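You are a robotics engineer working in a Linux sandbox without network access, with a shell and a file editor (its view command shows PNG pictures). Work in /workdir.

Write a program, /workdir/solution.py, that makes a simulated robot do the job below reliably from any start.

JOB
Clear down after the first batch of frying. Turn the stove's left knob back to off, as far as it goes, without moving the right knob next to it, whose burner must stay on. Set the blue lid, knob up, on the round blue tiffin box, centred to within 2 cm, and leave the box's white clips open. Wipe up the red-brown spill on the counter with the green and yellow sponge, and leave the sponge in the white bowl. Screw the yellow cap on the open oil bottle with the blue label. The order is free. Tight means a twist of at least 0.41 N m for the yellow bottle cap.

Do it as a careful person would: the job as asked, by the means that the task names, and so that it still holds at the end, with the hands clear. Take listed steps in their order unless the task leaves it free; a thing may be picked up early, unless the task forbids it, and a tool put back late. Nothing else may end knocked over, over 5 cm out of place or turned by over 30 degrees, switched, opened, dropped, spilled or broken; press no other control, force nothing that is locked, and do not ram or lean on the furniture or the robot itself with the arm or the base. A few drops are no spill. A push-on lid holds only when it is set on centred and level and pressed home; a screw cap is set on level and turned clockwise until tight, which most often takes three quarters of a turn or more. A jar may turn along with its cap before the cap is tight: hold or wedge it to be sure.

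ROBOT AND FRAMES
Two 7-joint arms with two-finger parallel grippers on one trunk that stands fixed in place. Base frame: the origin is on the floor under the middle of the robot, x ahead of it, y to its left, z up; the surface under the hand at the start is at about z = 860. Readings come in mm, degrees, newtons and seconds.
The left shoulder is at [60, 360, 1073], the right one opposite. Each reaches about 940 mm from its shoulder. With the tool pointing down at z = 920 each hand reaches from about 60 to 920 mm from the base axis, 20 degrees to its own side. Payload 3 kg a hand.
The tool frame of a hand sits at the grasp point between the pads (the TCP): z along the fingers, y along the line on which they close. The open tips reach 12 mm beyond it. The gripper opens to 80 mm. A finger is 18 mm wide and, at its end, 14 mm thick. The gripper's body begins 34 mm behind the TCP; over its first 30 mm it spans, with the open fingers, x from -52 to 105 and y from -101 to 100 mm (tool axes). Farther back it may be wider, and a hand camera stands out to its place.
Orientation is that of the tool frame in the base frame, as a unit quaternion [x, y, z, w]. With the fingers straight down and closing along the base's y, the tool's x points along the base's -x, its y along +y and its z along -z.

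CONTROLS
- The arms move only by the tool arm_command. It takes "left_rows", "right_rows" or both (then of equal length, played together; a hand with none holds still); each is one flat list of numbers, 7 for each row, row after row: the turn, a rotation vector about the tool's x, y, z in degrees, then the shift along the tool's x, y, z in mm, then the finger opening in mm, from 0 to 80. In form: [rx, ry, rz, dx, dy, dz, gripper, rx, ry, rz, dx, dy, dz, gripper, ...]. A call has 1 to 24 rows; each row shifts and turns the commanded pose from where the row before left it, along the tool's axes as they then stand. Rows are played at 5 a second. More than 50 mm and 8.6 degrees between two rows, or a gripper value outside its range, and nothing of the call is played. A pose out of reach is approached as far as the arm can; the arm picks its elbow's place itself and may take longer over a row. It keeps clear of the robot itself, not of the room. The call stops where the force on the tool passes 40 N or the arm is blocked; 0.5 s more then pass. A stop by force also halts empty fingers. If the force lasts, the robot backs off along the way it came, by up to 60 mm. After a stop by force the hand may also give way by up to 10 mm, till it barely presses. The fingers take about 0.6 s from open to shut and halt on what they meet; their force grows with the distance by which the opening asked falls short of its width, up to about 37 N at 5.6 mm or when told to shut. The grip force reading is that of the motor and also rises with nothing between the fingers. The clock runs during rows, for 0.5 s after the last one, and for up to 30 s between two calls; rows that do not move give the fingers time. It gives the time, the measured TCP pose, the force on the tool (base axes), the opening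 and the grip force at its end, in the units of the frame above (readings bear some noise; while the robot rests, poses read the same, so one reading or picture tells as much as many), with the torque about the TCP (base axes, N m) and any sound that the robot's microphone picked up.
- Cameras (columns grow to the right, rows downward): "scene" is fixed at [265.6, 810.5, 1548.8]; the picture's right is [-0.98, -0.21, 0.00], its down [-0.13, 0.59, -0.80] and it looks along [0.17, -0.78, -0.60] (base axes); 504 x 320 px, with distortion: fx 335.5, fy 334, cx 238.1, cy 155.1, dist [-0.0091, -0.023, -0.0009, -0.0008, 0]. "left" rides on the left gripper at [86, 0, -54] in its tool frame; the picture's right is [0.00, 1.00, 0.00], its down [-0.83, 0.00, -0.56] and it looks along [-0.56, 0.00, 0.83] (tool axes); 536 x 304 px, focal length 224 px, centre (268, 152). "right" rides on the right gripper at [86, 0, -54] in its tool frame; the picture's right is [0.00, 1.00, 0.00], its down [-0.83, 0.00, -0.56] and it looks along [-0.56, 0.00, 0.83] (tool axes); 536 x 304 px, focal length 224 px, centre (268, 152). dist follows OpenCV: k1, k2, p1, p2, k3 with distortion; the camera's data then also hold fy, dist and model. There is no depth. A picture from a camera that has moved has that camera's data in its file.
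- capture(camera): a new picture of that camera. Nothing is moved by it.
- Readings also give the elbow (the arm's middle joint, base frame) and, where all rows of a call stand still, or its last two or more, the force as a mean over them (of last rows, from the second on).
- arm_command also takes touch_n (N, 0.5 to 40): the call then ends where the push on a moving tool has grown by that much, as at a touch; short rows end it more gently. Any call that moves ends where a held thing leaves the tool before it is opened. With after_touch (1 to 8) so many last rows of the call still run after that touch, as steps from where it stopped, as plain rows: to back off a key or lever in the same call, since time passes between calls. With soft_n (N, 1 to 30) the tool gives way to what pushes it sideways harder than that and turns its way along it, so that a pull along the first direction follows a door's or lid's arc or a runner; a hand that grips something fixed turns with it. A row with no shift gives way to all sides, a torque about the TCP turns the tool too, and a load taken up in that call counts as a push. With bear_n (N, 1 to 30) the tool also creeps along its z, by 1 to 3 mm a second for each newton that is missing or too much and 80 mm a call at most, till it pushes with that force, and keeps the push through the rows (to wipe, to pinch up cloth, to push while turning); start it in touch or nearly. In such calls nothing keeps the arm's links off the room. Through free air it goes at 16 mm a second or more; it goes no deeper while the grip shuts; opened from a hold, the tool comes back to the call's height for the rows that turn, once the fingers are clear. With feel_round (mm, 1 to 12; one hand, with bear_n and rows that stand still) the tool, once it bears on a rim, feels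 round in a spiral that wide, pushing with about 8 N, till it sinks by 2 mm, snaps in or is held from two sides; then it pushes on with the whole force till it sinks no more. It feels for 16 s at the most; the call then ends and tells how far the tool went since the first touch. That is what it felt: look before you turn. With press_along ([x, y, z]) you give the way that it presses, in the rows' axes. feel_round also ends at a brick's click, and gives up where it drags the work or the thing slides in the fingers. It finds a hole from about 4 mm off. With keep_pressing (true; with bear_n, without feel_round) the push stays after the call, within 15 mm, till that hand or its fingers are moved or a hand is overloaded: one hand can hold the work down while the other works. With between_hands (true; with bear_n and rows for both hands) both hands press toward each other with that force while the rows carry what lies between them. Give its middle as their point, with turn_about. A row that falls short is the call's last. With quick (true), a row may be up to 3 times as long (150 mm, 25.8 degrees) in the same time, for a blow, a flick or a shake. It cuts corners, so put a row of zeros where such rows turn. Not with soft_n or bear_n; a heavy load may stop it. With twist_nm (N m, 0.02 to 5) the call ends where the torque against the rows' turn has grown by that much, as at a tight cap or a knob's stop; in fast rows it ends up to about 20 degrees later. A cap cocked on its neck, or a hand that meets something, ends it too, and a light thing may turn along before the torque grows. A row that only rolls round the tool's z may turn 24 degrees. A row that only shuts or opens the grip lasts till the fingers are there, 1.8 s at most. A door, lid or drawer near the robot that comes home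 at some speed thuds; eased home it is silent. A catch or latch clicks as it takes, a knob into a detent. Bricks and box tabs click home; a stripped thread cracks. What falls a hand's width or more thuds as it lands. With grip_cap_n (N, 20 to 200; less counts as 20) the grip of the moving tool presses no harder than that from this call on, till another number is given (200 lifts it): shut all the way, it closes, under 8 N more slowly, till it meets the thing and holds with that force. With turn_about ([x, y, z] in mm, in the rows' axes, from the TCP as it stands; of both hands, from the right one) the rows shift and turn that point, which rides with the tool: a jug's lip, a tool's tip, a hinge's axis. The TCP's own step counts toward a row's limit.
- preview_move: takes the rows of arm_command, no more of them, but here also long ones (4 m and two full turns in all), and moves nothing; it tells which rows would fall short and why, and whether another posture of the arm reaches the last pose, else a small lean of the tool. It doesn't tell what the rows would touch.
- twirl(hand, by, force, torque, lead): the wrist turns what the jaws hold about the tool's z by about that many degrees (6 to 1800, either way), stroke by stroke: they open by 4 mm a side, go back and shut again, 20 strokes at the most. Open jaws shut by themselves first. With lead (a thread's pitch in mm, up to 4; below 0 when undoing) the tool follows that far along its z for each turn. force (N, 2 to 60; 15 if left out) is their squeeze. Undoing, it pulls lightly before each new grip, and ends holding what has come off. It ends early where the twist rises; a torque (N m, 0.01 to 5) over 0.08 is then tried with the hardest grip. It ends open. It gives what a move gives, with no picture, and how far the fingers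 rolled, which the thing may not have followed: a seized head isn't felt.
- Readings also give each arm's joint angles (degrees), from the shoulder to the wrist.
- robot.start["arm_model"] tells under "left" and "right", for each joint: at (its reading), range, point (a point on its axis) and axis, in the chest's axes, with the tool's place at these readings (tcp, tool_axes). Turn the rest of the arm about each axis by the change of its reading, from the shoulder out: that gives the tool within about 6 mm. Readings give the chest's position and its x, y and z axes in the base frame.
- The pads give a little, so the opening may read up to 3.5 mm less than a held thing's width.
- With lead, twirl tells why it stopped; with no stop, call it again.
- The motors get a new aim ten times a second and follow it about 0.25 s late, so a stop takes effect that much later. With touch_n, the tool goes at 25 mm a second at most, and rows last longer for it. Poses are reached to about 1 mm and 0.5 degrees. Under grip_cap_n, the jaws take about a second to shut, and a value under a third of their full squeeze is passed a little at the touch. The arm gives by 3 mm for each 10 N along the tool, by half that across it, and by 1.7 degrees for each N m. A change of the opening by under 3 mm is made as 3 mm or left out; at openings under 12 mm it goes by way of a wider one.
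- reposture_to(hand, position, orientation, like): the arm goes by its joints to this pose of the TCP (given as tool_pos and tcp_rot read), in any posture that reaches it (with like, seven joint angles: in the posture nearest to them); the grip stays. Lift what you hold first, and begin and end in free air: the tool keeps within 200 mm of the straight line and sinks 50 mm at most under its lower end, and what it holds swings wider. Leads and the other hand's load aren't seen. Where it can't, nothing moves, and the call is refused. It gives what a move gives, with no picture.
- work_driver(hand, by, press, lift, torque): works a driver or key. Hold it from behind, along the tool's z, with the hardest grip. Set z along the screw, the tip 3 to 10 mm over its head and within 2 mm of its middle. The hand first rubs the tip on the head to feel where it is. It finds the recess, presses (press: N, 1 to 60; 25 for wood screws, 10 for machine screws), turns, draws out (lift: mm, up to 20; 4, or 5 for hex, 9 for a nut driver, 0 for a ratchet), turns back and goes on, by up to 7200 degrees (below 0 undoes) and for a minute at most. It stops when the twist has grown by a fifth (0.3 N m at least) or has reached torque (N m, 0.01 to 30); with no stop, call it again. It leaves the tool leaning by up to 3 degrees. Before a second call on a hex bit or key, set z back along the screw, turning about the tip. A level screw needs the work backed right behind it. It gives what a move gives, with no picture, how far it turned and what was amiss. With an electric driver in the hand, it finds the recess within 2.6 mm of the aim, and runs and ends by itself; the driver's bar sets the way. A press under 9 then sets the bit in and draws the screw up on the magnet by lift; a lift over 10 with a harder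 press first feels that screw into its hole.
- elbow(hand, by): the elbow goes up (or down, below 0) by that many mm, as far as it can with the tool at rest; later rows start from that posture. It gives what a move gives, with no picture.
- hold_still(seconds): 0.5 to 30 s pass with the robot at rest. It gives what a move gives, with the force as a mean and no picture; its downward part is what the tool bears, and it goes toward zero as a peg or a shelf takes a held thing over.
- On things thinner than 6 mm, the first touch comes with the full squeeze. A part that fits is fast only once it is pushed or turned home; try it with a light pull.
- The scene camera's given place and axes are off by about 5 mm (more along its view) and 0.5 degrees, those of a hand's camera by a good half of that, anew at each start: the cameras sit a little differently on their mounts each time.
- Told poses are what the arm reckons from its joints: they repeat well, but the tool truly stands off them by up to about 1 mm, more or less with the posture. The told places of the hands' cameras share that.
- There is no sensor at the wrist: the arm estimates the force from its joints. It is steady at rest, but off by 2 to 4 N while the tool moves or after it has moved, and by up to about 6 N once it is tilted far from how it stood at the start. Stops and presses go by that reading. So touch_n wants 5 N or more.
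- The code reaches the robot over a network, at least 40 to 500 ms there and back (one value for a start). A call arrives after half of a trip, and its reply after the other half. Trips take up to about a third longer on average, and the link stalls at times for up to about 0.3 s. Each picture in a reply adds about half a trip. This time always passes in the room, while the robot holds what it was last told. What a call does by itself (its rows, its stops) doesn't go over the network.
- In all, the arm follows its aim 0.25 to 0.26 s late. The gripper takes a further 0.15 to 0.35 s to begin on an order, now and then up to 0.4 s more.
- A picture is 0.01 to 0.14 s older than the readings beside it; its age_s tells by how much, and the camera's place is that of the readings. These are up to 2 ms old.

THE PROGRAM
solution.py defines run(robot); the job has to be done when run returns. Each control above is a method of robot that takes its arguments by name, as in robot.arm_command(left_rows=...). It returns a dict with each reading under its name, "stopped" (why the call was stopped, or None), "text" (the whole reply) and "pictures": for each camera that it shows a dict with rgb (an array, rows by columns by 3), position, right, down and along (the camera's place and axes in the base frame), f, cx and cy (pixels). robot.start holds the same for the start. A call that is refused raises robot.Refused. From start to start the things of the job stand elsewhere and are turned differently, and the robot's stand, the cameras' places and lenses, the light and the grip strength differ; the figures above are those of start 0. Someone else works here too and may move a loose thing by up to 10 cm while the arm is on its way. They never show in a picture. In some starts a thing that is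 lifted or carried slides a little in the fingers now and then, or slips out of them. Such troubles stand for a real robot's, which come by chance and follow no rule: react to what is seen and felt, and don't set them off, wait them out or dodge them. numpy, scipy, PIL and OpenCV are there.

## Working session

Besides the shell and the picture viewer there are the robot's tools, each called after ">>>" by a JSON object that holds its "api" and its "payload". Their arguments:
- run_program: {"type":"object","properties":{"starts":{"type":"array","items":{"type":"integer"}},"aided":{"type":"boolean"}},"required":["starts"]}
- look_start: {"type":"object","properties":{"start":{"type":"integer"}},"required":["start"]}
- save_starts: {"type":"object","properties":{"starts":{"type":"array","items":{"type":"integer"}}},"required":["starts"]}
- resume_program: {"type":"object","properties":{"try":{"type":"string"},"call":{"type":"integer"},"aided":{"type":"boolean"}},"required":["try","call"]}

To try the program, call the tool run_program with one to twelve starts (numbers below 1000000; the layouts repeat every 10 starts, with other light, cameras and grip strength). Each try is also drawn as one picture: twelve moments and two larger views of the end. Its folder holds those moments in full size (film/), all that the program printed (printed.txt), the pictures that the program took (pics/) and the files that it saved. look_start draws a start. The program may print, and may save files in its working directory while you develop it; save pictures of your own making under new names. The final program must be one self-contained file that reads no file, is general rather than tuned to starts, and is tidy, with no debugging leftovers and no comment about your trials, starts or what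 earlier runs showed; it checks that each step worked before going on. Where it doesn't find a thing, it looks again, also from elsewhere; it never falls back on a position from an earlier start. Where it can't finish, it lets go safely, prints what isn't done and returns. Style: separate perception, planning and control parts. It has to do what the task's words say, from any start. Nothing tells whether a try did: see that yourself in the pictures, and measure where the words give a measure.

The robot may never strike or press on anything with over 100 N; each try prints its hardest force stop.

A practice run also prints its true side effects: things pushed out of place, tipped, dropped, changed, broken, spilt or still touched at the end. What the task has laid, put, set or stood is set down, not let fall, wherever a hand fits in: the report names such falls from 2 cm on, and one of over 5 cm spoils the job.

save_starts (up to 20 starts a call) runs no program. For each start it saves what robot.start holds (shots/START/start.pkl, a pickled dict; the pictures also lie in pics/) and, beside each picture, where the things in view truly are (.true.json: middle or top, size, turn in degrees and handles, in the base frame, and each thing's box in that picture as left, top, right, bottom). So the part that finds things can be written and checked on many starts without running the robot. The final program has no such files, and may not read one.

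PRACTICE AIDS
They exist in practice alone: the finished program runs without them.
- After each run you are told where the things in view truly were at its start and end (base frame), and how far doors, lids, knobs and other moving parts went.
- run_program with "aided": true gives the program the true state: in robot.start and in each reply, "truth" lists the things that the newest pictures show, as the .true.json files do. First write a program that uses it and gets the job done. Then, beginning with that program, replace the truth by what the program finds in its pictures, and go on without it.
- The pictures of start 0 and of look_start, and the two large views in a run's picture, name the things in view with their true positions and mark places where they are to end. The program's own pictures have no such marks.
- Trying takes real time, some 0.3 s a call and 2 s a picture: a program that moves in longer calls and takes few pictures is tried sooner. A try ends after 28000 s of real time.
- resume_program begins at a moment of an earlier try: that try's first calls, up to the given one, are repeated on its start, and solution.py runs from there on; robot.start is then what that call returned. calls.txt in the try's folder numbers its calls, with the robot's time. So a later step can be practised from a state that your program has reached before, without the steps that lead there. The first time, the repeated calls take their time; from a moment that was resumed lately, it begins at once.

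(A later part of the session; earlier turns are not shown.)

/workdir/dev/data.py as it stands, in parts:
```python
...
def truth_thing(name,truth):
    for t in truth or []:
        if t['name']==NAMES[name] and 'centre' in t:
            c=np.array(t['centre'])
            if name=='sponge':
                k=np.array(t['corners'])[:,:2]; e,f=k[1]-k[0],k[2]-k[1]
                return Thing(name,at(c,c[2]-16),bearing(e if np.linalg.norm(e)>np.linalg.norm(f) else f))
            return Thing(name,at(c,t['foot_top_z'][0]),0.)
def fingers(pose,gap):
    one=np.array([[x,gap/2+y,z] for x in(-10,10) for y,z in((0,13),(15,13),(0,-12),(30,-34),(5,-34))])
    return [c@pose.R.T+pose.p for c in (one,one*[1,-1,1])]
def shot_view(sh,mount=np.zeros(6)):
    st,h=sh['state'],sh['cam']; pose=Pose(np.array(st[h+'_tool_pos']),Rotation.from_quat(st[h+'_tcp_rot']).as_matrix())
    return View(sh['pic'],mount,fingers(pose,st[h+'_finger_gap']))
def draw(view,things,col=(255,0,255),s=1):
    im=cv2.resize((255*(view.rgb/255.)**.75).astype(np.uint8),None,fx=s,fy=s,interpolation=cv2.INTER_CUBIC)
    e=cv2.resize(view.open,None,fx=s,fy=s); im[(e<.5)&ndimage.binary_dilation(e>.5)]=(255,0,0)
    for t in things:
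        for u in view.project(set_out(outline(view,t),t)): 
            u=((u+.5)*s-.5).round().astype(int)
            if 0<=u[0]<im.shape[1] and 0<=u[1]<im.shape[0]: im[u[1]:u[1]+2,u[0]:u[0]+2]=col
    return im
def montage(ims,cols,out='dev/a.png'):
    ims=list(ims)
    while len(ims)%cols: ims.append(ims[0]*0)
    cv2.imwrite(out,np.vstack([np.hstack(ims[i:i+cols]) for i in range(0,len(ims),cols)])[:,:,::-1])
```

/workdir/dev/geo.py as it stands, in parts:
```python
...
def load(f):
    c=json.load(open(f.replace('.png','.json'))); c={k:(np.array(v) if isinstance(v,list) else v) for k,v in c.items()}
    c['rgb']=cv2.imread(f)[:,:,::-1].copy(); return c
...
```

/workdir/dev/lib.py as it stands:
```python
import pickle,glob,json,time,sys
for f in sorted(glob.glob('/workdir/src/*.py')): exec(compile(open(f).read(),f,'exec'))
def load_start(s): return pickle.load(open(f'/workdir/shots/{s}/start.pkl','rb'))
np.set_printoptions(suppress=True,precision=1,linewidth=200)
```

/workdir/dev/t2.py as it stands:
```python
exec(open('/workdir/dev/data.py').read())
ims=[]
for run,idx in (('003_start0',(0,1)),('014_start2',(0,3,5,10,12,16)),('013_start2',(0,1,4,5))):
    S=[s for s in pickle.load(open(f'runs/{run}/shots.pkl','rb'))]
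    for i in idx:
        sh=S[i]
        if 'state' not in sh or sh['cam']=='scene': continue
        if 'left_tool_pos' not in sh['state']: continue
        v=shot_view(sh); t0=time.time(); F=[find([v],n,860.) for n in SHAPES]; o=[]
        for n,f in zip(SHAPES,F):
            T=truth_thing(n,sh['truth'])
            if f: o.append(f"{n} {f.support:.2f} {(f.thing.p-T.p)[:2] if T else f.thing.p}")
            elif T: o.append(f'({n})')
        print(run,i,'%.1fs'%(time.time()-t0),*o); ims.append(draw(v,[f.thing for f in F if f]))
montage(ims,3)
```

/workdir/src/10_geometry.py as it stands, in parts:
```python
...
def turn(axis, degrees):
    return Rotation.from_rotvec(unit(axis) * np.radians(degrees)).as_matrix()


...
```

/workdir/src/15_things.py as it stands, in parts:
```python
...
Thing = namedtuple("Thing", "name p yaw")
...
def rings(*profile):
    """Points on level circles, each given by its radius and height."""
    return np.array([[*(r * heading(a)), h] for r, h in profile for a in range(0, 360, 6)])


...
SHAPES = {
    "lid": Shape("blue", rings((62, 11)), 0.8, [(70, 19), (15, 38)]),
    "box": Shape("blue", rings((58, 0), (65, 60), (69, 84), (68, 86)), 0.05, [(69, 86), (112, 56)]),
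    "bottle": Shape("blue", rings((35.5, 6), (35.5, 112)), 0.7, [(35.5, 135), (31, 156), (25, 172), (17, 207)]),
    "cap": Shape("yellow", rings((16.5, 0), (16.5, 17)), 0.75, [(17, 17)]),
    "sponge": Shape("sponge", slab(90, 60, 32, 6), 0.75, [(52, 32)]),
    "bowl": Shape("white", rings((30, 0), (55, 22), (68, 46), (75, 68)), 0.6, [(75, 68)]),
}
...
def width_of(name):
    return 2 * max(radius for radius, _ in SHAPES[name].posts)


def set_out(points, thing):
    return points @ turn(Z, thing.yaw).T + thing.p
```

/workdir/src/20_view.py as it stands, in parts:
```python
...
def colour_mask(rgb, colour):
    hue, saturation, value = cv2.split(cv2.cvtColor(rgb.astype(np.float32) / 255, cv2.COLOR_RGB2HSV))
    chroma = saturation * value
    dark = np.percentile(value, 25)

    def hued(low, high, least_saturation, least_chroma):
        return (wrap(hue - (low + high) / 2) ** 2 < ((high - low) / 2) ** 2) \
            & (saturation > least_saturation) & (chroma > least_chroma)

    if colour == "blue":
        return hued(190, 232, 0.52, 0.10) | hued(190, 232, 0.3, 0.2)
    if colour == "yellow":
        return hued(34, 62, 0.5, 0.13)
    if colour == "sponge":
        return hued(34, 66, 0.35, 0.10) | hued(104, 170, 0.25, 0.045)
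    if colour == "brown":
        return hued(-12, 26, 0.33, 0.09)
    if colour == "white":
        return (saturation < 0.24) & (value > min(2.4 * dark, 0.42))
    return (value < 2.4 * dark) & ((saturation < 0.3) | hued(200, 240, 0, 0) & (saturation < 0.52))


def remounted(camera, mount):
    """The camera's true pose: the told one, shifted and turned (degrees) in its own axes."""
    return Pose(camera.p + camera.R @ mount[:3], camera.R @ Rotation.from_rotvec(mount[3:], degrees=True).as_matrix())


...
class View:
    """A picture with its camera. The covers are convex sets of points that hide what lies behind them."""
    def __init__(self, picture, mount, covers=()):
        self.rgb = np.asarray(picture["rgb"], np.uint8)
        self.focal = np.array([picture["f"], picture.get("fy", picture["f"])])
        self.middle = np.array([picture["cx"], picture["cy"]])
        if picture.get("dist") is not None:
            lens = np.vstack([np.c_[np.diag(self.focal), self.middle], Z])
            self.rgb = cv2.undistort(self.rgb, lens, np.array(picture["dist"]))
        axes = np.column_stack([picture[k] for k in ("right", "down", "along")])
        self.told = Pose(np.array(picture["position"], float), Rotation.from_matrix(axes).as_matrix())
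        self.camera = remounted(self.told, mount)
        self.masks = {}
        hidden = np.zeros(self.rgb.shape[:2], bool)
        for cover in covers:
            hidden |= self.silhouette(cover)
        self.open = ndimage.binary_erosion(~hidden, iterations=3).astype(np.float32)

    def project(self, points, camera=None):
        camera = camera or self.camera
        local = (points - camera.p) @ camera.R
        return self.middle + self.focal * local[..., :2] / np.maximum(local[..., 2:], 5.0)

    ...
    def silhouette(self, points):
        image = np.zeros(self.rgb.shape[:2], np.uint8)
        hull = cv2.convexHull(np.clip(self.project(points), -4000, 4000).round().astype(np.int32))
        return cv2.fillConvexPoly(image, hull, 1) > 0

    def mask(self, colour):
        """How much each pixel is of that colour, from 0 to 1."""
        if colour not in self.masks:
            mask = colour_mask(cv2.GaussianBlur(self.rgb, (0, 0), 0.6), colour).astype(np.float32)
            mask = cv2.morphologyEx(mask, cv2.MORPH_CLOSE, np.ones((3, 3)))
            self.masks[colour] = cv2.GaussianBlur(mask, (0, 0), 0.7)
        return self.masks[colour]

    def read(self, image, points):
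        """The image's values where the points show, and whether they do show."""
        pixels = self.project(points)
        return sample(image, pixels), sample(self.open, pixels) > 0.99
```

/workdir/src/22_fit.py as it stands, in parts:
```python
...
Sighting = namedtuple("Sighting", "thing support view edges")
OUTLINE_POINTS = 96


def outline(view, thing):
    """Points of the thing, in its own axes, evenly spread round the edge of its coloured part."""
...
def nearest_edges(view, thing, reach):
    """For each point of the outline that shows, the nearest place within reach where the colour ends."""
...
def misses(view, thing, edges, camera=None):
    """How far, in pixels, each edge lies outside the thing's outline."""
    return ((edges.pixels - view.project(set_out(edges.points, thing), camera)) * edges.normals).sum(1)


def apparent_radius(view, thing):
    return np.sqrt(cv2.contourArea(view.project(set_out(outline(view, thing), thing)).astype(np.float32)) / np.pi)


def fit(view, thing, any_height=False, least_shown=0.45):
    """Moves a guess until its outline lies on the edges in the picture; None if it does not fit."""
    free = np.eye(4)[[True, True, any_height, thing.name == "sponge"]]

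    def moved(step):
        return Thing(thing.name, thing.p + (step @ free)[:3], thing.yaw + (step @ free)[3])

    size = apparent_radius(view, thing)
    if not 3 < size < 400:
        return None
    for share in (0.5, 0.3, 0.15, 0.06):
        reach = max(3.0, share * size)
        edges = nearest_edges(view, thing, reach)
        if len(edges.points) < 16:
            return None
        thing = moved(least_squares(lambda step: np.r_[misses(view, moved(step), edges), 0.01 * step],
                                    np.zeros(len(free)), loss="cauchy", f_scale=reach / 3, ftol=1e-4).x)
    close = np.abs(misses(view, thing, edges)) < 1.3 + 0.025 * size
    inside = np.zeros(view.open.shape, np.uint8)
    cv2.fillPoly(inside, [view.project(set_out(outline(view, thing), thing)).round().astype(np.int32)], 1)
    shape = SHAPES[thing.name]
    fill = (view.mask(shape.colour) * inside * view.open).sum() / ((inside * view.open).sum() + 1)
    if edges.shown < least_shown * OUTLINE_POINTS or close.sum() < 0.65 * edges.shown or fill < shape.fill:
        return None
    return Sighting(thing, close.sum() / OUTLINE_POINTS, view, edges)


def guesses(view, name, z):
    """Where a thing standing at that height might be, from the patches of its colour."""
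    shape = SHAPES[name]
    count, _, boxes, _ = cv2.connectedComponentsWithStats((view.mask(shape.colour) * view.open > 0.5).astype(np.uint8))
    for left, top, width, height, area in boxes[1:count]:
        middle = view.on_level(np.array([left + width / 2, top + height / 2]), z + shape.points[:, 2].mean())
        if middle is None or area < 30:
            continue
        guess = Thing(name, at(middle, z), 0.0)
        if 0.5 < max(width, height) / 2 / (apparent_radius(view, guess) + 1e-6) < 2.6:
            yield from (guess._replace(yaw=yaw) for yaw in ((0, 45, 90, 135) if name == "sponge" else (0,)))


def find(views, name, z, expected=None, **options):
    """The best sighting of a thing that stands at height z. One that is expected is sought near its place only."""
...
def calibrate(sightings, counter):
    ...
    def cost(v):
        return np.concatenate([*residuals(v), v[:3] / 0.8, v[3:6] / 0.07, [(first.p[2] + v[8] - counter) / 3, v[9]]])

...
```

View /workdir/dev/a.png

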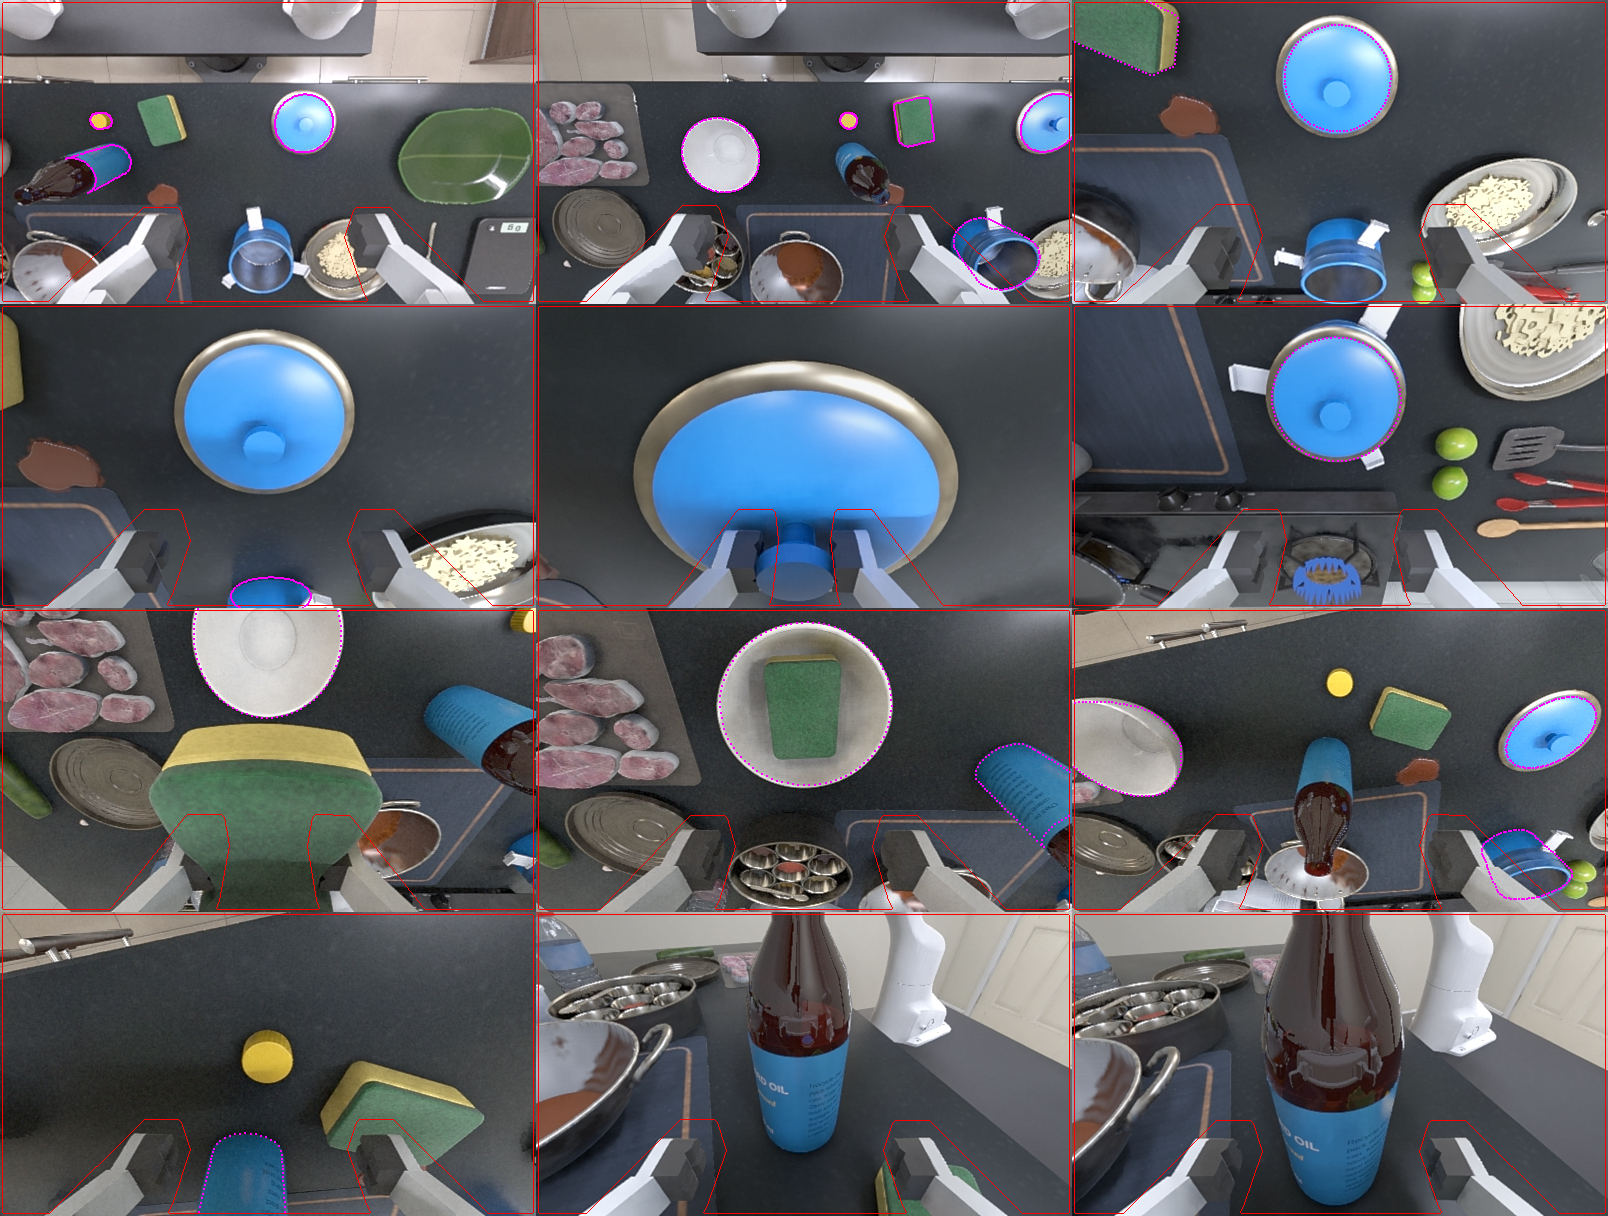

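```bash
cd /workdir && cat > dev/t3.py <<'E'
exec(open('/workdir/dev/data.py').read())
ims=[]
for run,i,n in (('013_start2',0,'cap'),('013_start2',1,'cap'),('013_start2',2,'cap'),('013_start2',0,'sponge'),('013_start2',0,'bottle'),('013_start2',4,'bottle'),('013_start2',5,'bottle'),('014_start2',3,'lid'),('014_start2',0,'box'),('003_start0',0,'box'),('003_start0',0,'sponge'),('014_start2',11,'sponge')):
    sh=pickle.load(open(f'runs/{run}/shots.pkl','rb'))[i]; v=shot_view(sh); T=truth_thing(n,sh['truth'])
    u=v.project(set_out(outline(v,T),T)); c=(u.max(0)+u.min(0))/2; r=(u.max(0)-u.min(0)).max()*.65+3
    s=4; im=draw(v,[T],s=s); m=cv2.resize(v.mask(SHAPES[n].colour),None,fx=s,fy=s)>.5; im[m&~ndimage.binary_erosion(m)]=(0,255,0)
    im=cv2.getRectSubPix(im,(int(2*r*s),)*2,tuple(c*s)); ims.append(cv2.resize(im,(400,400),interpolation=cv2.INTER_AREA if r*2*s>400 else cv2.INTER_CUBIC))
montage(ims,4)
E
python dev/t3.py
```

```text
(no output)
```

View /workdir/dev/a.png

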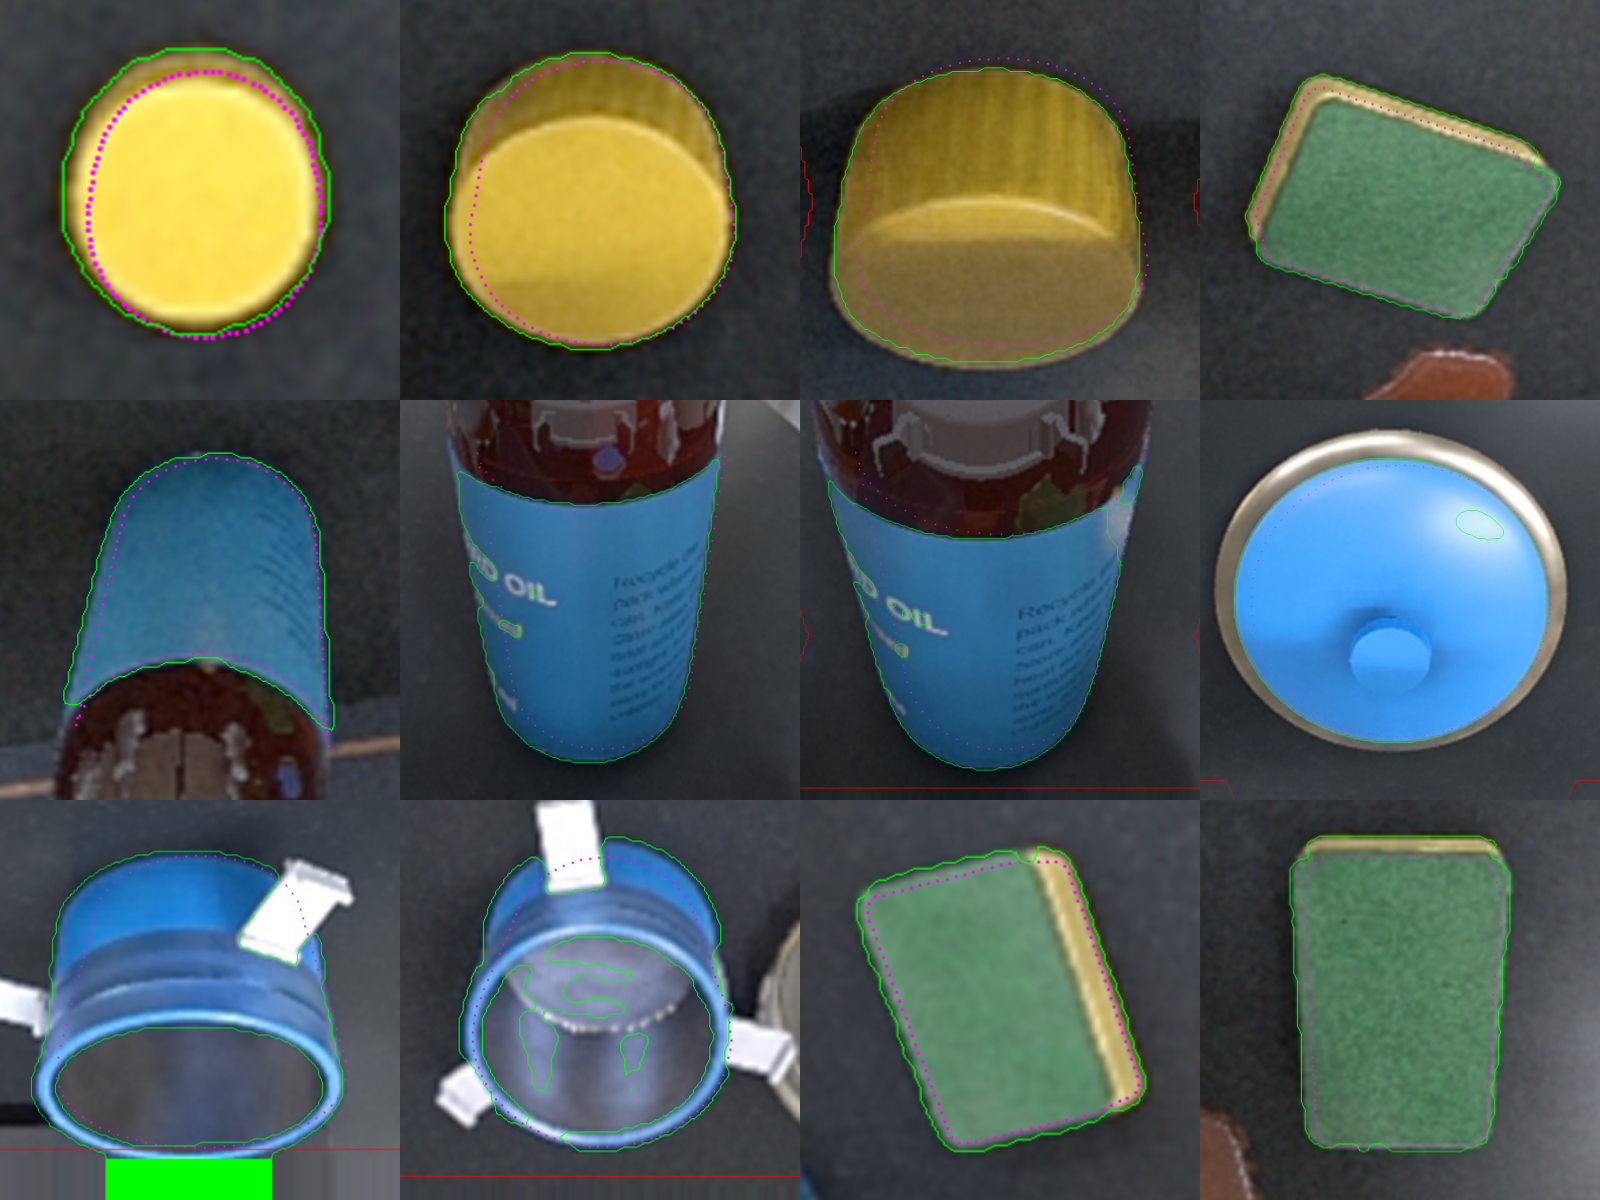

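```bash
cd /workdir && cat > dev/t4.py <<'E'
exec(open('/workdir/dev/data.py').read())
np.set_printoptions(precision=2)
def shapes(v):
    SHAPES['lid']=SHAPES['lid']._replace(points=rings((v[0],v[1])))
    SHAPES['bottle']=SHAPES['bottle']._replace(points=rings((v[2],v[3]),(v[2],v[4])))
    SHAPES['box']=SHAPES['box']._replace(points=rings((v[5],2),(v[6],84)))
    SHAPES['cap']=SHAPES['cap']._replace(points=rings((v[7],0),(v[7],v[8])))
    SHAPES['bowl']=SHAPES['bowl']._replace(points=rings((v[9],v[10]),(v[11],25),(v[12],67)))
s0=np.array([63,14,35.5,3,111,66,69,16.5,17,30,0,58,75.])
obs=[]
for run,i,n in [('014_start2',i,'lid') for i in (0,1,2,3,4)]+[('014_start2',0,'box'),('014_start2',1,'box'),('013_start2',4,'bottle'),('013_start2',5,'bottle'),('013_start2',0,'cap'),('013_start2',1,'cap'),('013_start2',2,'cap'),('013_start2',0,'lid'),('013_start2',0,'bottle'),('013_start2',1,'bottle'),('013_start2',0,'bowl'),('013_start2',0,'box'),('014_start2',12,'bowl'),('014_start2',16,'bowl'),('014_start2',16,'bottle'),('014_start2',12,'bottle')]:
    sh=pickle.load(open(f'runs/{run}/shots.pkl','rb'))[i]; obs.append((sh['cam'],shot_view(sh),truth_thing(n,sh['truth'])))
for i in range(20):
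  for h in ('left',):
    pass
x=np.r_[s0,np.zeros(12),1.]
for reach in (14,8,4,3):
    shapes(x[:13]); E=[]
    for h,v,T in obs:
        v.camera=remounted(v.told,x[13:19] if h=='left' else x[19:25]); E.append(nearest_edges(v,T,reach))
    base=x.copy()
    def pts(T,e,x):
        P=e.points.copy(); r=np.hypot(P[:,0],P[:,1]); d=x-base; n=T.name
        if n=='lid': dr,dh=d[0],d[1]
        if n=='bottle': t=(P[:,2]-base[3])/(base[4]-base[3]); dr,dh=d[2],d[3]*(1-t)+d[4]*t
        if n=='box': t=(P[:,2]-2)/82; dr,dh=d[5]*(1-t)+d[6]*t,0
        if n=='cap': dr,dh=d[7],d[8]*P[:,2]/base[8]
        if n=='bowl': dr,dh=np.interp(P[:,2],[0,25,67],[d[9],d[11],d[12]]),0
        P[:,:2]*=((r+dr)/r)[:,None]; P[:,2]+=dh; return e._replace(points=P)
    def res(x): return [misses(v,T,pts(T,e,x),remounted(v.told,x[13:19] if h=='left' else x[19:25]))-x[25] for (h,v,T),e in zip(obs,E)]
    x=least_squares(lambda x:np.concatenate(res(x)+[(x[:13]-s0)/3,x[13:16]/1,x[16:19]/.1,x[19:22]/1,x[22:25]/.1]),x,loss='soft_l1',f_scale=reach/4).x
print(x[:13],x[13:19],x[19:25],x[25],sep='\n')
for (h,v,T),r in zip(obs,res(x)): print(h,T.name,len(r),np.median(r).round(2),np.median(abs(r)).round(2),end='; ')
E
sed -i 's/self.middle = np.array(\[picture\["cx"\], picture\["cy"\]\])/self.middle = np.array([picture["cx"], picture["cy"]]) - 0.5/; s/return hued(34, 62, 0.5, 0.13)/return hued(34, 62, 0.4, 0.11)/' src/20_view.py; python dev/t4.py
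```

```text
[ 61.43  10.96  36.31   7.71 115.92  67.37  70.58  16.75  15.57  30.    -0.    55.28  75.1 ]
[ 2.07 -1.66  7.61  0.01  0.49  0.06]
[ 1.42 -0.46  6.   -0.03 -0.15 -0.04]
0.7969372673784716
left lid 96 0.33 0.42; left lid 96 -0.47 0.52; left lid 96 -0.28 0.4; left lid 96 0.35 0.35; left lid 76 -0.16 0.33; left box 70 0.32 0.69; left box 25 -0.0 0.18; left bottle 88 0.18 0.48; left bottle 85 -0.25 0.46; right cap 96 0.62 0.64; right cap 96 0.41 0.56; right cap 96 -0.26 0.34; right lid 90 -0.42 0.51; right bottle 87 0.03 0.43; right bottle 43 0.33 0.41; right bowl 63 0.13 0.54; right box 46 -0.46 0.67; right bowl 55 -0.36 0.42; right bowl 96 -0.12 0.39; right bottle 59 -0.2 0.71; right bottle 80 0.05 0.39; 
```

```bash
cd /workdir && python - <<'E'
s=open('dev/t4.py').read()
s=s.replace("x=np.r_[s0,np.zeros(12),1.]","x=np.r_[s0,np.zeros(12),1.,0,0]")
s=s.replace("    def res(x): return [","    def res(x):\n      for h,v,T in obs: v.focal=np.array([224.2,224.2])*(1+x[26 if h=='left' else 27]/100)\n      return [")
s=s.replace("x[25],sep","x[25:],sep")
open('dev/t5.py','w').write(s)
E
python dev/t5.py
```

```text
[ 61.47  10.96  36.34   7.71 116.    67.51  70.6   16.79  15.63  30.     0.    55.46  75.17]
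[ 2.08 -1.65  7.44  0.01  0.49  0.06]
[ 1.4  -0.49  5.74 -0.04 -0.14 -0.04]
[0.75 0.11 0.11]
left lid 96 0.31 0.42; left lid 96 -0.47 0.52; left lid 96 -0.28 0.39; left lid 96 0.33 0.33; left lid 76 -0.15 0.31; left box 70 0.37 0.69; left box 25 -0.03 0.19; left bottle 88 0.15 0.48; left bottle 85 -0.28 0.47; right cap 96 0.65 0.67; right cap 96 0.38 0.54; right cap 96 -0.27 0.34; right lid 90 -0.4 0.55; right bottle 87 0.05 0.45; right bottle 43 0.32 0.4; right bowl 64 0.14 0.51; right box 46 -0.43 0.68; right bowl 55 -0.35 0.4; right bowl 96 -0.12 0.4; right bottle 59 -0.18 0.75; right bottle 80 0.07 0.39; 
```

```bash
cd /workdir && sed -n '/^def run/,$p' runs/008_start4/solution.py; cut -c1-200 runs/008_start4/printed.txt; cat dev/base.py | sed -n 1,60p | cut -c1-220 | grep -n "def " 
```

```text
def run(robot):
    g=Rig(robot); g.v=0
    k=np.array(truth(robot.start,'left stove knob')['centre'])
    h='left'
    R=tool(0,42,0)
    travel(g,h,k+[-150,50,200],R,-10)
    g.go(h,k+[-120,50,60],R); g.snap(h)
    edge=np.array([-9,-47,12.])
    def at(x,r,u): return np.array([x,k[1]-r,k[2]+u])-R@edge
    def rep(r):
        p,Q=g.pose(h); print(np.round(p+Q@edge-[0,k[1],k[2]],1).tolist(),r['left_wrist_force'],r['left_joint angles'][3],truth(r,'left stove knob')['now'],'reach' in r['text'])
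        return (p+Q@edge)[0]
    rep(g.go(h,at(895,0,0),R)); g.snap(h)
    rep(g.go(h,at(910,0,0),R))
    x=rep(g.go(h,at(926,0,0),R,step=2,touch_n=6))
    rep(g.go(h,at(x-4,0,0),R))
    rep(g.go(h,at(x-4,-12,10),R))
    rep(g.go(h,at(x+4,-12,10),R,step=2))
    for r,u in [(-4,10),(4,10),(10,10),(16,10),(16,6),(16,3),(16,0),(16,-3)]:
        rep(g.go(h,at(x+4,r,u),R,step=2))
    g.snap(h)
    rep(g.go(h,at(x-10,16,3),R,step=4))
    g.go(h,k+[-120,50,60],R); g.snap(h)
travel left [-0.2  0.3  0. ] [ 32  26 -10  91 -27  26  45] [ 31  26  -9  91 -28  27  46] 2.2 None
[894.4, 0.2, -0.1] [0.1, -1.3, 0.2] 63.3 90.0 False
[909.9, 0.2, 1.0] [1.5, -1.5, 1.5] 55.9 90.0 False
STOP stopped in row 6 (left hand): the force on the tool passed its limit at 40 N (the readings are from after the stop); the commanded pose is now the measured one
[918.3, -0.8, 0.5] [-2.6, -2.1, 0.1] 50.8 90.0 False
[914.1, 0.2, -0.1] [-0.9, 0.2, 0.1] 53.2 90.0 False
[914.6, 11.5, 9.4] [0.8, -2.2, 1.2] 56.3 90.0 False
[922.8, 12.1, 11.0] [-0.1, -2.8, 2.1] 51.7 90.0 False
[922.0, 6.1, 10.3] [-1.6, 2.5, 2.1] 50.2 90.0 False
[922.0, -5.7, 9.7] [-0.9, -2.3, 2.3] 46.6 44.8 False
[922.3, -10.2, 9.9] [-1.6, -1.4, 1.5] 45.0 42.9 False
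[922.2, -16.2, 9.9] [0.2, -0.1, 0.9] 43.0 42.5 False
[922.5, -17.4, 8.0] [-3.2, -1.4, 4.4] 41.0 34.2 False
[921.6, -16.7, 3.9] [-1.9, -3.6, 5.7] 42.8 16.8 False
[921.7, -16.7, 1.0] [-9.8, -2.6, 8.2] 40.9 -0.0 False
[921.7, -16.7, 1.0] [-14.1, -1.3, 13.8] 41.7 -0.0 False
[909.7, -12.7, -5.4] [1.1, -1.9, 1.8] 51.9 -0.0 False
3:def unit(v):
5:def rot(axis,deg): return Rot.from_rotvec(unit(axis)*np.radians(deg)).as_matrix()
8:def tool(yaw=0,pitch=0,roll=0):
12:    def __init__(s,robot):
14:    def pose(s,h):
16:    def rows(s,h,way,step=45,turn=8,g=None):
29:    def play(s,h,rows,**k):
34:    def go(s,h,p,R=None,step=45,turn=8,g=None,**k):
39:    def grip(s,h,g,n=1,**k):
41:    def snap(s,c,tag=''):
46:def truth(r,name):
49:def show(r,keys=('stopped',)):
```

```bash
cd /workdir && python - <<'E'
s=open('src/15_things.py').read()
s=s.replace('rings((62, 11))','rings((61.5, 11))').replace('rings((58, 0), (65, 60), (69, 84), (68, 86))','rings((67.5, 2), (70, 84))')
s=s.replace('rings((35.5, 6), (35.5, 112)), 0.7, [(35.5, 135), (31, 156), (25, 172), (17, 207)]','rings((36.2, 7.5), (36.2, 116)), 0.7, [(36, 135), (32, 156), (26, 172), (17, 207)]')
s=s.replace('rings((16.5, 0), (16.5, 17))','rings((16.6, 0), (16.6, 16.3))').replace('rings((30, 0), (55, 22), (68, 46), (75, 68))','rings((30, 0), (56, 25), (67, 46), (75, 67))')
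open('src/15_things.py','w').write(s)
s=open('src/22_fit.py').read()
old=s[s.index('def fit('):s.index('def guesses')]
new='''def fit(view, thing, any_height=False, least_shown=0.45):
    """Moves a guess until its outline lies on the edges in the picture; None if it does not fit."""
    free = np.eye(4)[[True, True, any_height, thing.name == "sponge"]]

    def moved(step):
        change = step[1:] @ free
        return Thing(thing.name, thing.p + change[:3], thing.yaw + change[3])

    def cost(step):
        bleed = 0.9 + 0.9 * np.tanh(step[0])
        return np.r_[misses(view, moved(step), edges) - bleed, 2 * step[0], 0.02 * step[1:]]

    size = apparent_radius(view, thing)
    if not 3 < size < 400:
        return None
    for share in (0.5, 0.3, 0.15, 0.06):
        reach = max(3.5, share * size)
        edges = nearest_edges(view, thing, reach)
        if len(edges.points) < 16:
            return None
        solved = least_squares(cost, np.zeros(1 + len(free)), loss="cauchy", f_scale=reach / 3, ftol=1e-4)
        thing = moved(solved.x)
    close = (np.abs(solved.fun[:len(edges.points)]) < 1.0 + 0.03 * size).sum()
    inside = np.zeros(view.open.shape, np.uint8)
    cv2.fillPoly(inside, [view.project(set_out(outline(view, thing), thing)).round().astype(np.int32)], 1)
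    shape = SHAPES[thing.name]
    fill = (view.mask(shape.colour) * inside * view.open).sum() / ((inside * view.open).sum() + 1)
    if edges.shown < least_shown * OUTLINE_POINTS or close < 0.65 * edges.shown or fill < shape.fill:
        return None
    return Sighting(thing, close / OUTLINE_POINTS, view, edges)


'''
s=s.replace(old,new)
s=s.replace("v[:3] / 0.8, v[3:6] / 0.07, [(first.p[2] + v[8] - counter) / 3, v[9]]])","v[:6] / MOUNT_SPREAD, [(first.p[2] + v[8] - counter) / 4, v[9]]])")
s=s.replace("OUTLINE_POINTS = 96\n","OUTLINE_POINTS = 96\nMOUNT_SPREAD = np.array([1.0, 1.0, 2.5, 0.12, 0.12, 0.12])\n")
open('src/22_fit.py','w').write(s)
E
cat > src/24_counter.py <<'E'
# ======================================================================================
# Perception: the counter, seen as level maps
# ======================================================================================

class Chart:
    """A level grid of cells over a part of the counter."""

    def __init__(self, low, high, cell):
        self.low, self.cell = np.array(low, float), cell
        self.xy = np.stack(np.meshgrid(*[np.arange(a, b, cell) for a, b in zip(low, high)], indexing="ij"), -1)

    def points(self, z):
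        return np.dstack([self.xy, np.full(self.xy.shape[:2], z)])

    def near(self, xy, radius):
        return np.linalg.norm(self.xy - xy[:2], axis=-1) < radius

    def lookup(self, values, xy):
        return ndimage.map_coordinates(values, ((np.atleast_2d(xy)[:, :2] - self.low) / self.cell).T,
                                       order=1, mode="nearest")

    def room(self, taken):
        """Each cell's distance to the nearest taken cell."""
        return ndimage.distance_transform_edt(~taken) * self.cell if taken.any() else np.full(taken.shape, 1e3)


WORKSPACE = Chart((120, -650), (1000, 700), 3.0)


def bulk(thing):
    """Points whose hull encloses the thing."""
    return set_out(rings(*[(r, z) for r, h in SHAPES[thing.name].posts for z in (0, h)]), thing)


def votes(views, colour, z, things=()):
    """For each cell at that height: how many views show it in that colour, and how many show it at all."""
    agree, show = np.zeros((2, *WORKSPACE.xy.shape[:2]))
    for view in views:
        hidden = sum((view.silhouette(bulk(thing)) for thing in things), np.zeros(view.open.shape, np.float32))
        level, shows = view.read(view.mask(colour), WORKSPACE.points(z))
        shows &= view.read(hidden, WORKSPACE.points(z))[0] == 0
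        agree += shows & (level > 0.5)
        show += shows
    return agree, show


def other_things(views, z, things):
    """The cells at that height that no view sees through to the bare counter, the things of the job apart."""
    bare, show = votes(views, "bare", z)
    taken = (bare == 0) & (show > 0)
    for thing in things:
        taken &= ~WORKSPACE.near(thing.p, width_of(thing.name) / 2 + 12)
    return ndimage.binary_opening(ndimage.binary_closing(taken, iterations=2), iterations=2)


def find_spill(views, counter, things):
    """The middle of the red-brown patch that lies flat on the bare counter; None if none shows."""
    brown, show = votes(views, "brown", counter, things)
    bare = votes(views, "bare", counter, things)[0]
    labels, count = ndimage.label(ndimage.binary_opening((brown == show) & (show > 0), iterations=3))
    best, best_score = None, 0.0
    for label in range(1, count + 1):
        patch = labels == label
        away = WORKSPACE.room(patch)
        border = (away > 9) & (away < 24) & (show > 0)
        score = bare[border].sum() / (show[border].sum() + 1)
        if 700 < patch.sum() * WORKSPACE.cell ** 2 < 20000 and score > max(best_score, 0.7):
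            best, best_score = WORKSPACE.xy[patch].mean(0), score
    return best


def find_stains(view, centre, counter, things):
    """The places round the centre that are redder than the counter, and the share of that region that shows."""
    chart = Chart(centre - 110, centre + 110, 1.5)
    points = chart.points(counter)
    rgb = cv2.GaussianBlur(view.rgb.astype(np.float32), (0, 0), 0.9)
    redness, shows = view.read((rgb[..., 0] - rgb[..., 1]) / (rgb[..., 1] + 15), points)
    for thing in things:
        shows &= view.read(ndimage.binary_dilation(view.silhouette(bulk(thing)), iterations=3) * 1.0, points)[0] == 0
    shows &= chart.near(centre, 108)
    if not shows.any():
        return np.empty((0, 2)), 0.0
    labels, count = ndimage.label(shows & (redness > np.median(redness[shows]) + 0.17), np.ones((3, 3)))
    stained = np.zeros_like(shows)
    for label in range(1, count + 1):
        patch = labels == label
        # Patterns and other things run on out of the region; a stain ends inside it.
        if patch.sum() > 3 and not (patch & ~chart.near(centre, 100)).any():
            stained |= patch
    return chart.xy[stained], shows[chart.near(centre, 60)].mean()


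E
cat > src/26_stove.py <<'E'
# ======================================================================================
# Perception: the stove's knobs, which sit on an upright panel that faces the robot
# ======================================================================================

KNOB_SPACING = 90.0
BAR_STANDOFF = 25.0
BAR_AT_OFF = 120.0
# The white lettering and dots round a knob: to the right, up, width and height.
KNOB_MARKS = [(-30.5, 16.5, 11, 4.5), (-30.5, -16.5, 12, 4.5), (26.5, -19, 11, 4),
              (-20, 11.5, 2.5, 2.5), (-20, -11.5, 2.5, 2.5), (15, -18, 2.5, 2.5)]
PANEL_LEFT, PANEL_RIGHT, PANEL_HALF_HEIGHT = -48.0, 132.0, 23.0


def panel_pattern(cell):
    """How the panel looks round its two knobs."""
    fine = 0.25
    right, up = np.meshgrid(np.arange(PANEL_LEFT, PANEL_RIGHT, fine),
                            np.arange(PANEL_HALF_HEIGHT, -PANEL_HALF_HEIGHT, -fine))
    pattern = np.zeros(right.shape, np.float32)
    for knob in (0, KNOB_SPACING):
        pattern[np.hypot(right - knob, up) < 20] = -0.35
        for r, u, width, height in KNOB_MARKS:
            pattern[(np.abs(right - knob - r) < width / 2) & (np.abs(up - u) < height / 2)] = 1.0
    return cv2.GaussianBlur(pattern, (0, 0), cell / fine * 0.8)[::int(cell / fine), ::int(cell / fine)]


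def log_brightness(view):
    return np.log(view.rgb.astype(np.float32).mean(-1) + 12)


def match_panel(views, low, high, cell, depth_step):
    """The place within a box for the left knob's foot at which the views best show the panel, and how well."""
    pattern = panel_pattern(cell)
    y, z = np.meshgrid(np.arange(high[1] - PANEL_LEFT, low[1] - PANEL_RIGHT, -cell),
                       np.arange(high[2] + PANEL_HALF_HEIGHT, low[2] - PANEL_HALF_HEIGHT, -cell))
    images = [log_brightness(view) for view in views]
    best = (-1.0, None)
    for x in np.arange(low[0], high[0], depth_step):
        score = 0.0
        for view, image in zip(views, images):
            level, shows = view.read(image, np.dstack([np.full(y.shape, x), y, z]))
            whole = cv2.matchTemplate(shows.astype(np.float32), np.ones_like(pattern), cv2.TM_CCORR) > 0.97 * pattern.size
            score = score + whole * cv2.matchTemplate(level.astype(np.float32), pattern, cv2.TM_CCOEFF_NORMED)
        row, column = np.unravel_index(np.argmax(score), score.shape)
        if score[row, column] / len(views) > best[0]:
            best = (score[row, column] / len(views), np.array([x, high[1] - column * cell, high[2] - row * cell]))
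    return best


def find_left_knob(views, counter, expected=None):
    """Where the left knob's axis meets the panel; None if the views do not show both knobs."""
    if expected is None:
        expected = match_panel(views, (650, -400, counter + 20), (1100, 500, counter + 110), 2.0, 5.0)[1]
    score, knob = match_panel(views, expected - (12, 8, 8), expected + (12, 8, 8), 0.5, 1.0)
    return knob if score > 0.3 else None


def bar_angle(view, knob):
    """How far the knob's bar is turned clockwise from upright, from 0 to 180 degrees."""
    angles = np.arange(0, 180, 1.5)
    along, across = np.meshgrid(np.arange(-13, 13.1, 1.0), np.arange(-6, 6.1, 0.5))
    image, strength = log_brightness(view), []
    for angle in angles:
        points = np.dstack([np.full(along.shape, -BAR_STANDOFF), across, along]) @ turn(X, angle).T + knob
        strength.append((np.diff(np.median(view.read(image, points)[0], axis=1)) ** 2).sum())
    return float(angles[np.argmax(ndimage.gaussian_filter1d(strength, 1.5, mode="wrap"))])


E
cat > dev/t6.py <<'E'
exec(open('/workdir/dev/data.py').read())
np.set_printoptions(precision=2)
def raw(f):
    c=json.load(open(f[:-4]+'.json')); c['rgb']=cv2.imread(f)[:,:,::-1].copy(); return View(c,np.zeros(6))
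V=[raw(f'runs/003_start0/pics/{i}_left.png') for i in ('007','010','012')]
t=time.time(); print(match_panel(V[:2],(650,-400,880),(1100,500,970),2.,5.),time.time()-t)
k=find_left_knob(V[:2],860); print(k,find_left_knob(V[::2],860,k),match_panel(V[::2],k-10,k+10,.5,1),[bar_angle(v,np.array([944,5,906.])) for v in V])
V=[raw(f'runs/008_start4/pics/{i}_left.png') for i in ('000','003','026')]
k=find_left_knob(V[:2],860); print(k,[bar_angle(v,k) for v in V],[bar_angle(v,k-90*Y) for v in V])
for s in range(0,40,2):
    st=load_start(s); V=[View(st['pictures'][h],np.zeros(6),fingers(Pose(np.array(st[h+'_tool_pos']),Rotation.from_quat(st[h+'_tcp_rot']).as_matrix()),80)) for h in HANDS]
    print(s,match_panel(V,(650,-400,880),(1100,500,970),2.,5.),find_spill(V,860,[]),end=' | ')
S=pickle.load(open('runs/003_start0/shots.pkl','rb')); V=[shot_view(s) for s in S[:2]]
F=[find(V,n,860.) for n in SHAPES]; T=[f.thing for f in F if f]; print([(f.thing.name,f.thing.p,f.support) for f in F if f],find_spill(V,860,T))
ims=[np.dstack([other_things(V,z,T)*255,votes(V,'bare',z)[1]*60,votes(V,'brown',z,T)[0]*120]).astype(np.uint8)[::-1,::-1] for z in (860,945)]
montage([cv2.resize(i,None,fx=1.6,fy=1.6) for i in ims],2)
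E
python dev/t2.py; python dev/t6.py
```

```text
003_start0 0 0.9s lid 0.94 [ 1.8 -2.3] box 0.89 [-0.2 -1. ] bottle 0.83 [0.5 1.3] cap 1.00 [ 0.7 -0.6] sponge 0.99 [0.6 0. ] (bowl)
003_start0 1 0.9s lid 0.72 [  2.9 -12.1] box 0.49 [  0.5 -11.2] bottle 0.85 [ 0.5 -6.5] cap 1.00 [ 2.  -6.1] sponge 0.99 [ 4.8 -7.1] bowl 1.00 [ 0.7 -6.2]
014_start2 0 0.5s lid 1.00 [-0.8 -4.5] box 0.62 [ 8.5 -5.1] (bottle) (cap) sponge 0.39 [-5.   9.9]
014_start2 3 0.2s lid 0.77 [-1.6 -4. ] (box) (bottle) (cap) (sponge)
014_start2 5 0.1s (lid) (box) (bottle) (cap) (sponge)
014_start2 10 0.5s (lid) (box) (bottle) (sponge)
014_start2 12 0.5s (lid) (box) bottle 0.84 [-1.3  4.8] (sponge) bowl 0.58 [-2.7 -0.4]
014_start2 16 0.4s (lid) (box) bottle 0.64 [0.5 7.1] (sponge) bowl 1.00 [-2.6 -0.1]
013_start2 0 0.6s lid 0.94 [0.6 4.7] box 0.47 [11.8  7.6] bottle 0.91 [-0.4 -0.4] cap 1.00 [-1.1 -0.3] sponge 1.00 [-1.  1.] bowl 0.71 [-2.  -6.5]
013_start2 1 0.2s (lid) (box) bottle 0.47 [ 3.2 -2.4] cap 1.00 [ 0.2 -1.1] sponge 0.56 [0.5 1.7] (bowl)
013_start2 4 1.1s (lid) (box) bottle 0.93 [4.7 2.2] (cap) (sponge) (bowl)
013_start2 5 0.5s (lid) (box) bottle 0.85 [5.2 3.4] (cap) (sponge) (bowl)
(np.float32(0.6622025), array([955.,   2., 900.])) 1.1111218929290771
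[954.    2.5 901. ] [947.    3.  907.5] (np.float32(0.64846677), array([947. ,   3. , 907.5])) [27.0, 30.0, 30.0]
[942.   7. 905.] [34.5, 31.5, 121.5] [112.5, 30.0, 30.0]
0 (np.float32(0.34716564), array([ 760., -204.,  968.])) [505.14 -25.26] | 2 (np.float32(0.43442646), array([935., 190., 918.])) [494.17  70.72] | 4 (np.float32(0.42878625), array([ 875., -320.,  902.])) [967.34 662.2 ] | 6 (np.float32(0.43115592), array([ 870., -210.,  916.])) [943.59 638.93] | 8 (np.float32(0.3892619), array([1000.,  306.,  934.])) [509.51  77.02] | 10 (np.float32(0.43165398), array([995., 208., 932.])) [947.2  521.17] | 12 (np.float32(0.40560767), array([ 875., -218.,  902.])) [505.15  80.22] | 14 (np.float32(0.28404197), array([ 880., -310.,  910.])) [498.37 -14.73] | 16 (np.float32(0.49656087), array([ 870., -216.,  914.])) [945.97 637.87] | 18 (np.float32(0.3990866), array([ 865., -214.,  902.])) [495.87  71.17] | 20 (np.float32(0.47697145), array([ 860., -308.,  920.])) [498.56 -21.75] | 22 (np.float32(0.46886626), array([955., 192., 900.])) [499.61  77.02] | 24 (np.float32(0.3052696), array([680., 184., 896.])) [507.5  -23.13] | 26 (np.float32(0.4197899), array([ 865., -212.,  896.])) [941.25 615.03] | 28 (np.float32(0.41219825), array([940.,  98., 882.])) [942.49 627.78] | 30 (np.float32(0.32165962), array([670., 128., 888.])) [500.65 -20.08] | 32 (np.float32(0.42724583), array([ 850., -208.,  930.])) [497.48  77.43] | 34 (np.float32(0.3642726), array([940., -84., 880.])) [943.44 526.33] | 36 (np.float32(0.3570732), array([1000.,  306.,  932.])) [937.41 622.  ] | 38 (np.float32(0.41057104), array([ 845., -204.,  930.])) [499.48  77.  ] | [('lid', array([326.79, 305.65, 860.  ]), np.float64(0.9375)), ('box', array([625.75, 214.97, 860.  ]), np.float64(0.8854166666666666)), ('bottle',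 array([ 406.5 , -123.46,  860.  ]), np.float64(0.8541666666666666)), ('cap', array([ 320.68, -130.61,  860.  ]), np.float64(1.0)), ('sponge', array([319.62,   7.03, 860.  ]), np.float64(0.9895833333333334)), ('bowl', array([ 385.72, -394.2 ,  860.  ]), np.float64(1.0))] [502.02 -25.27]
```

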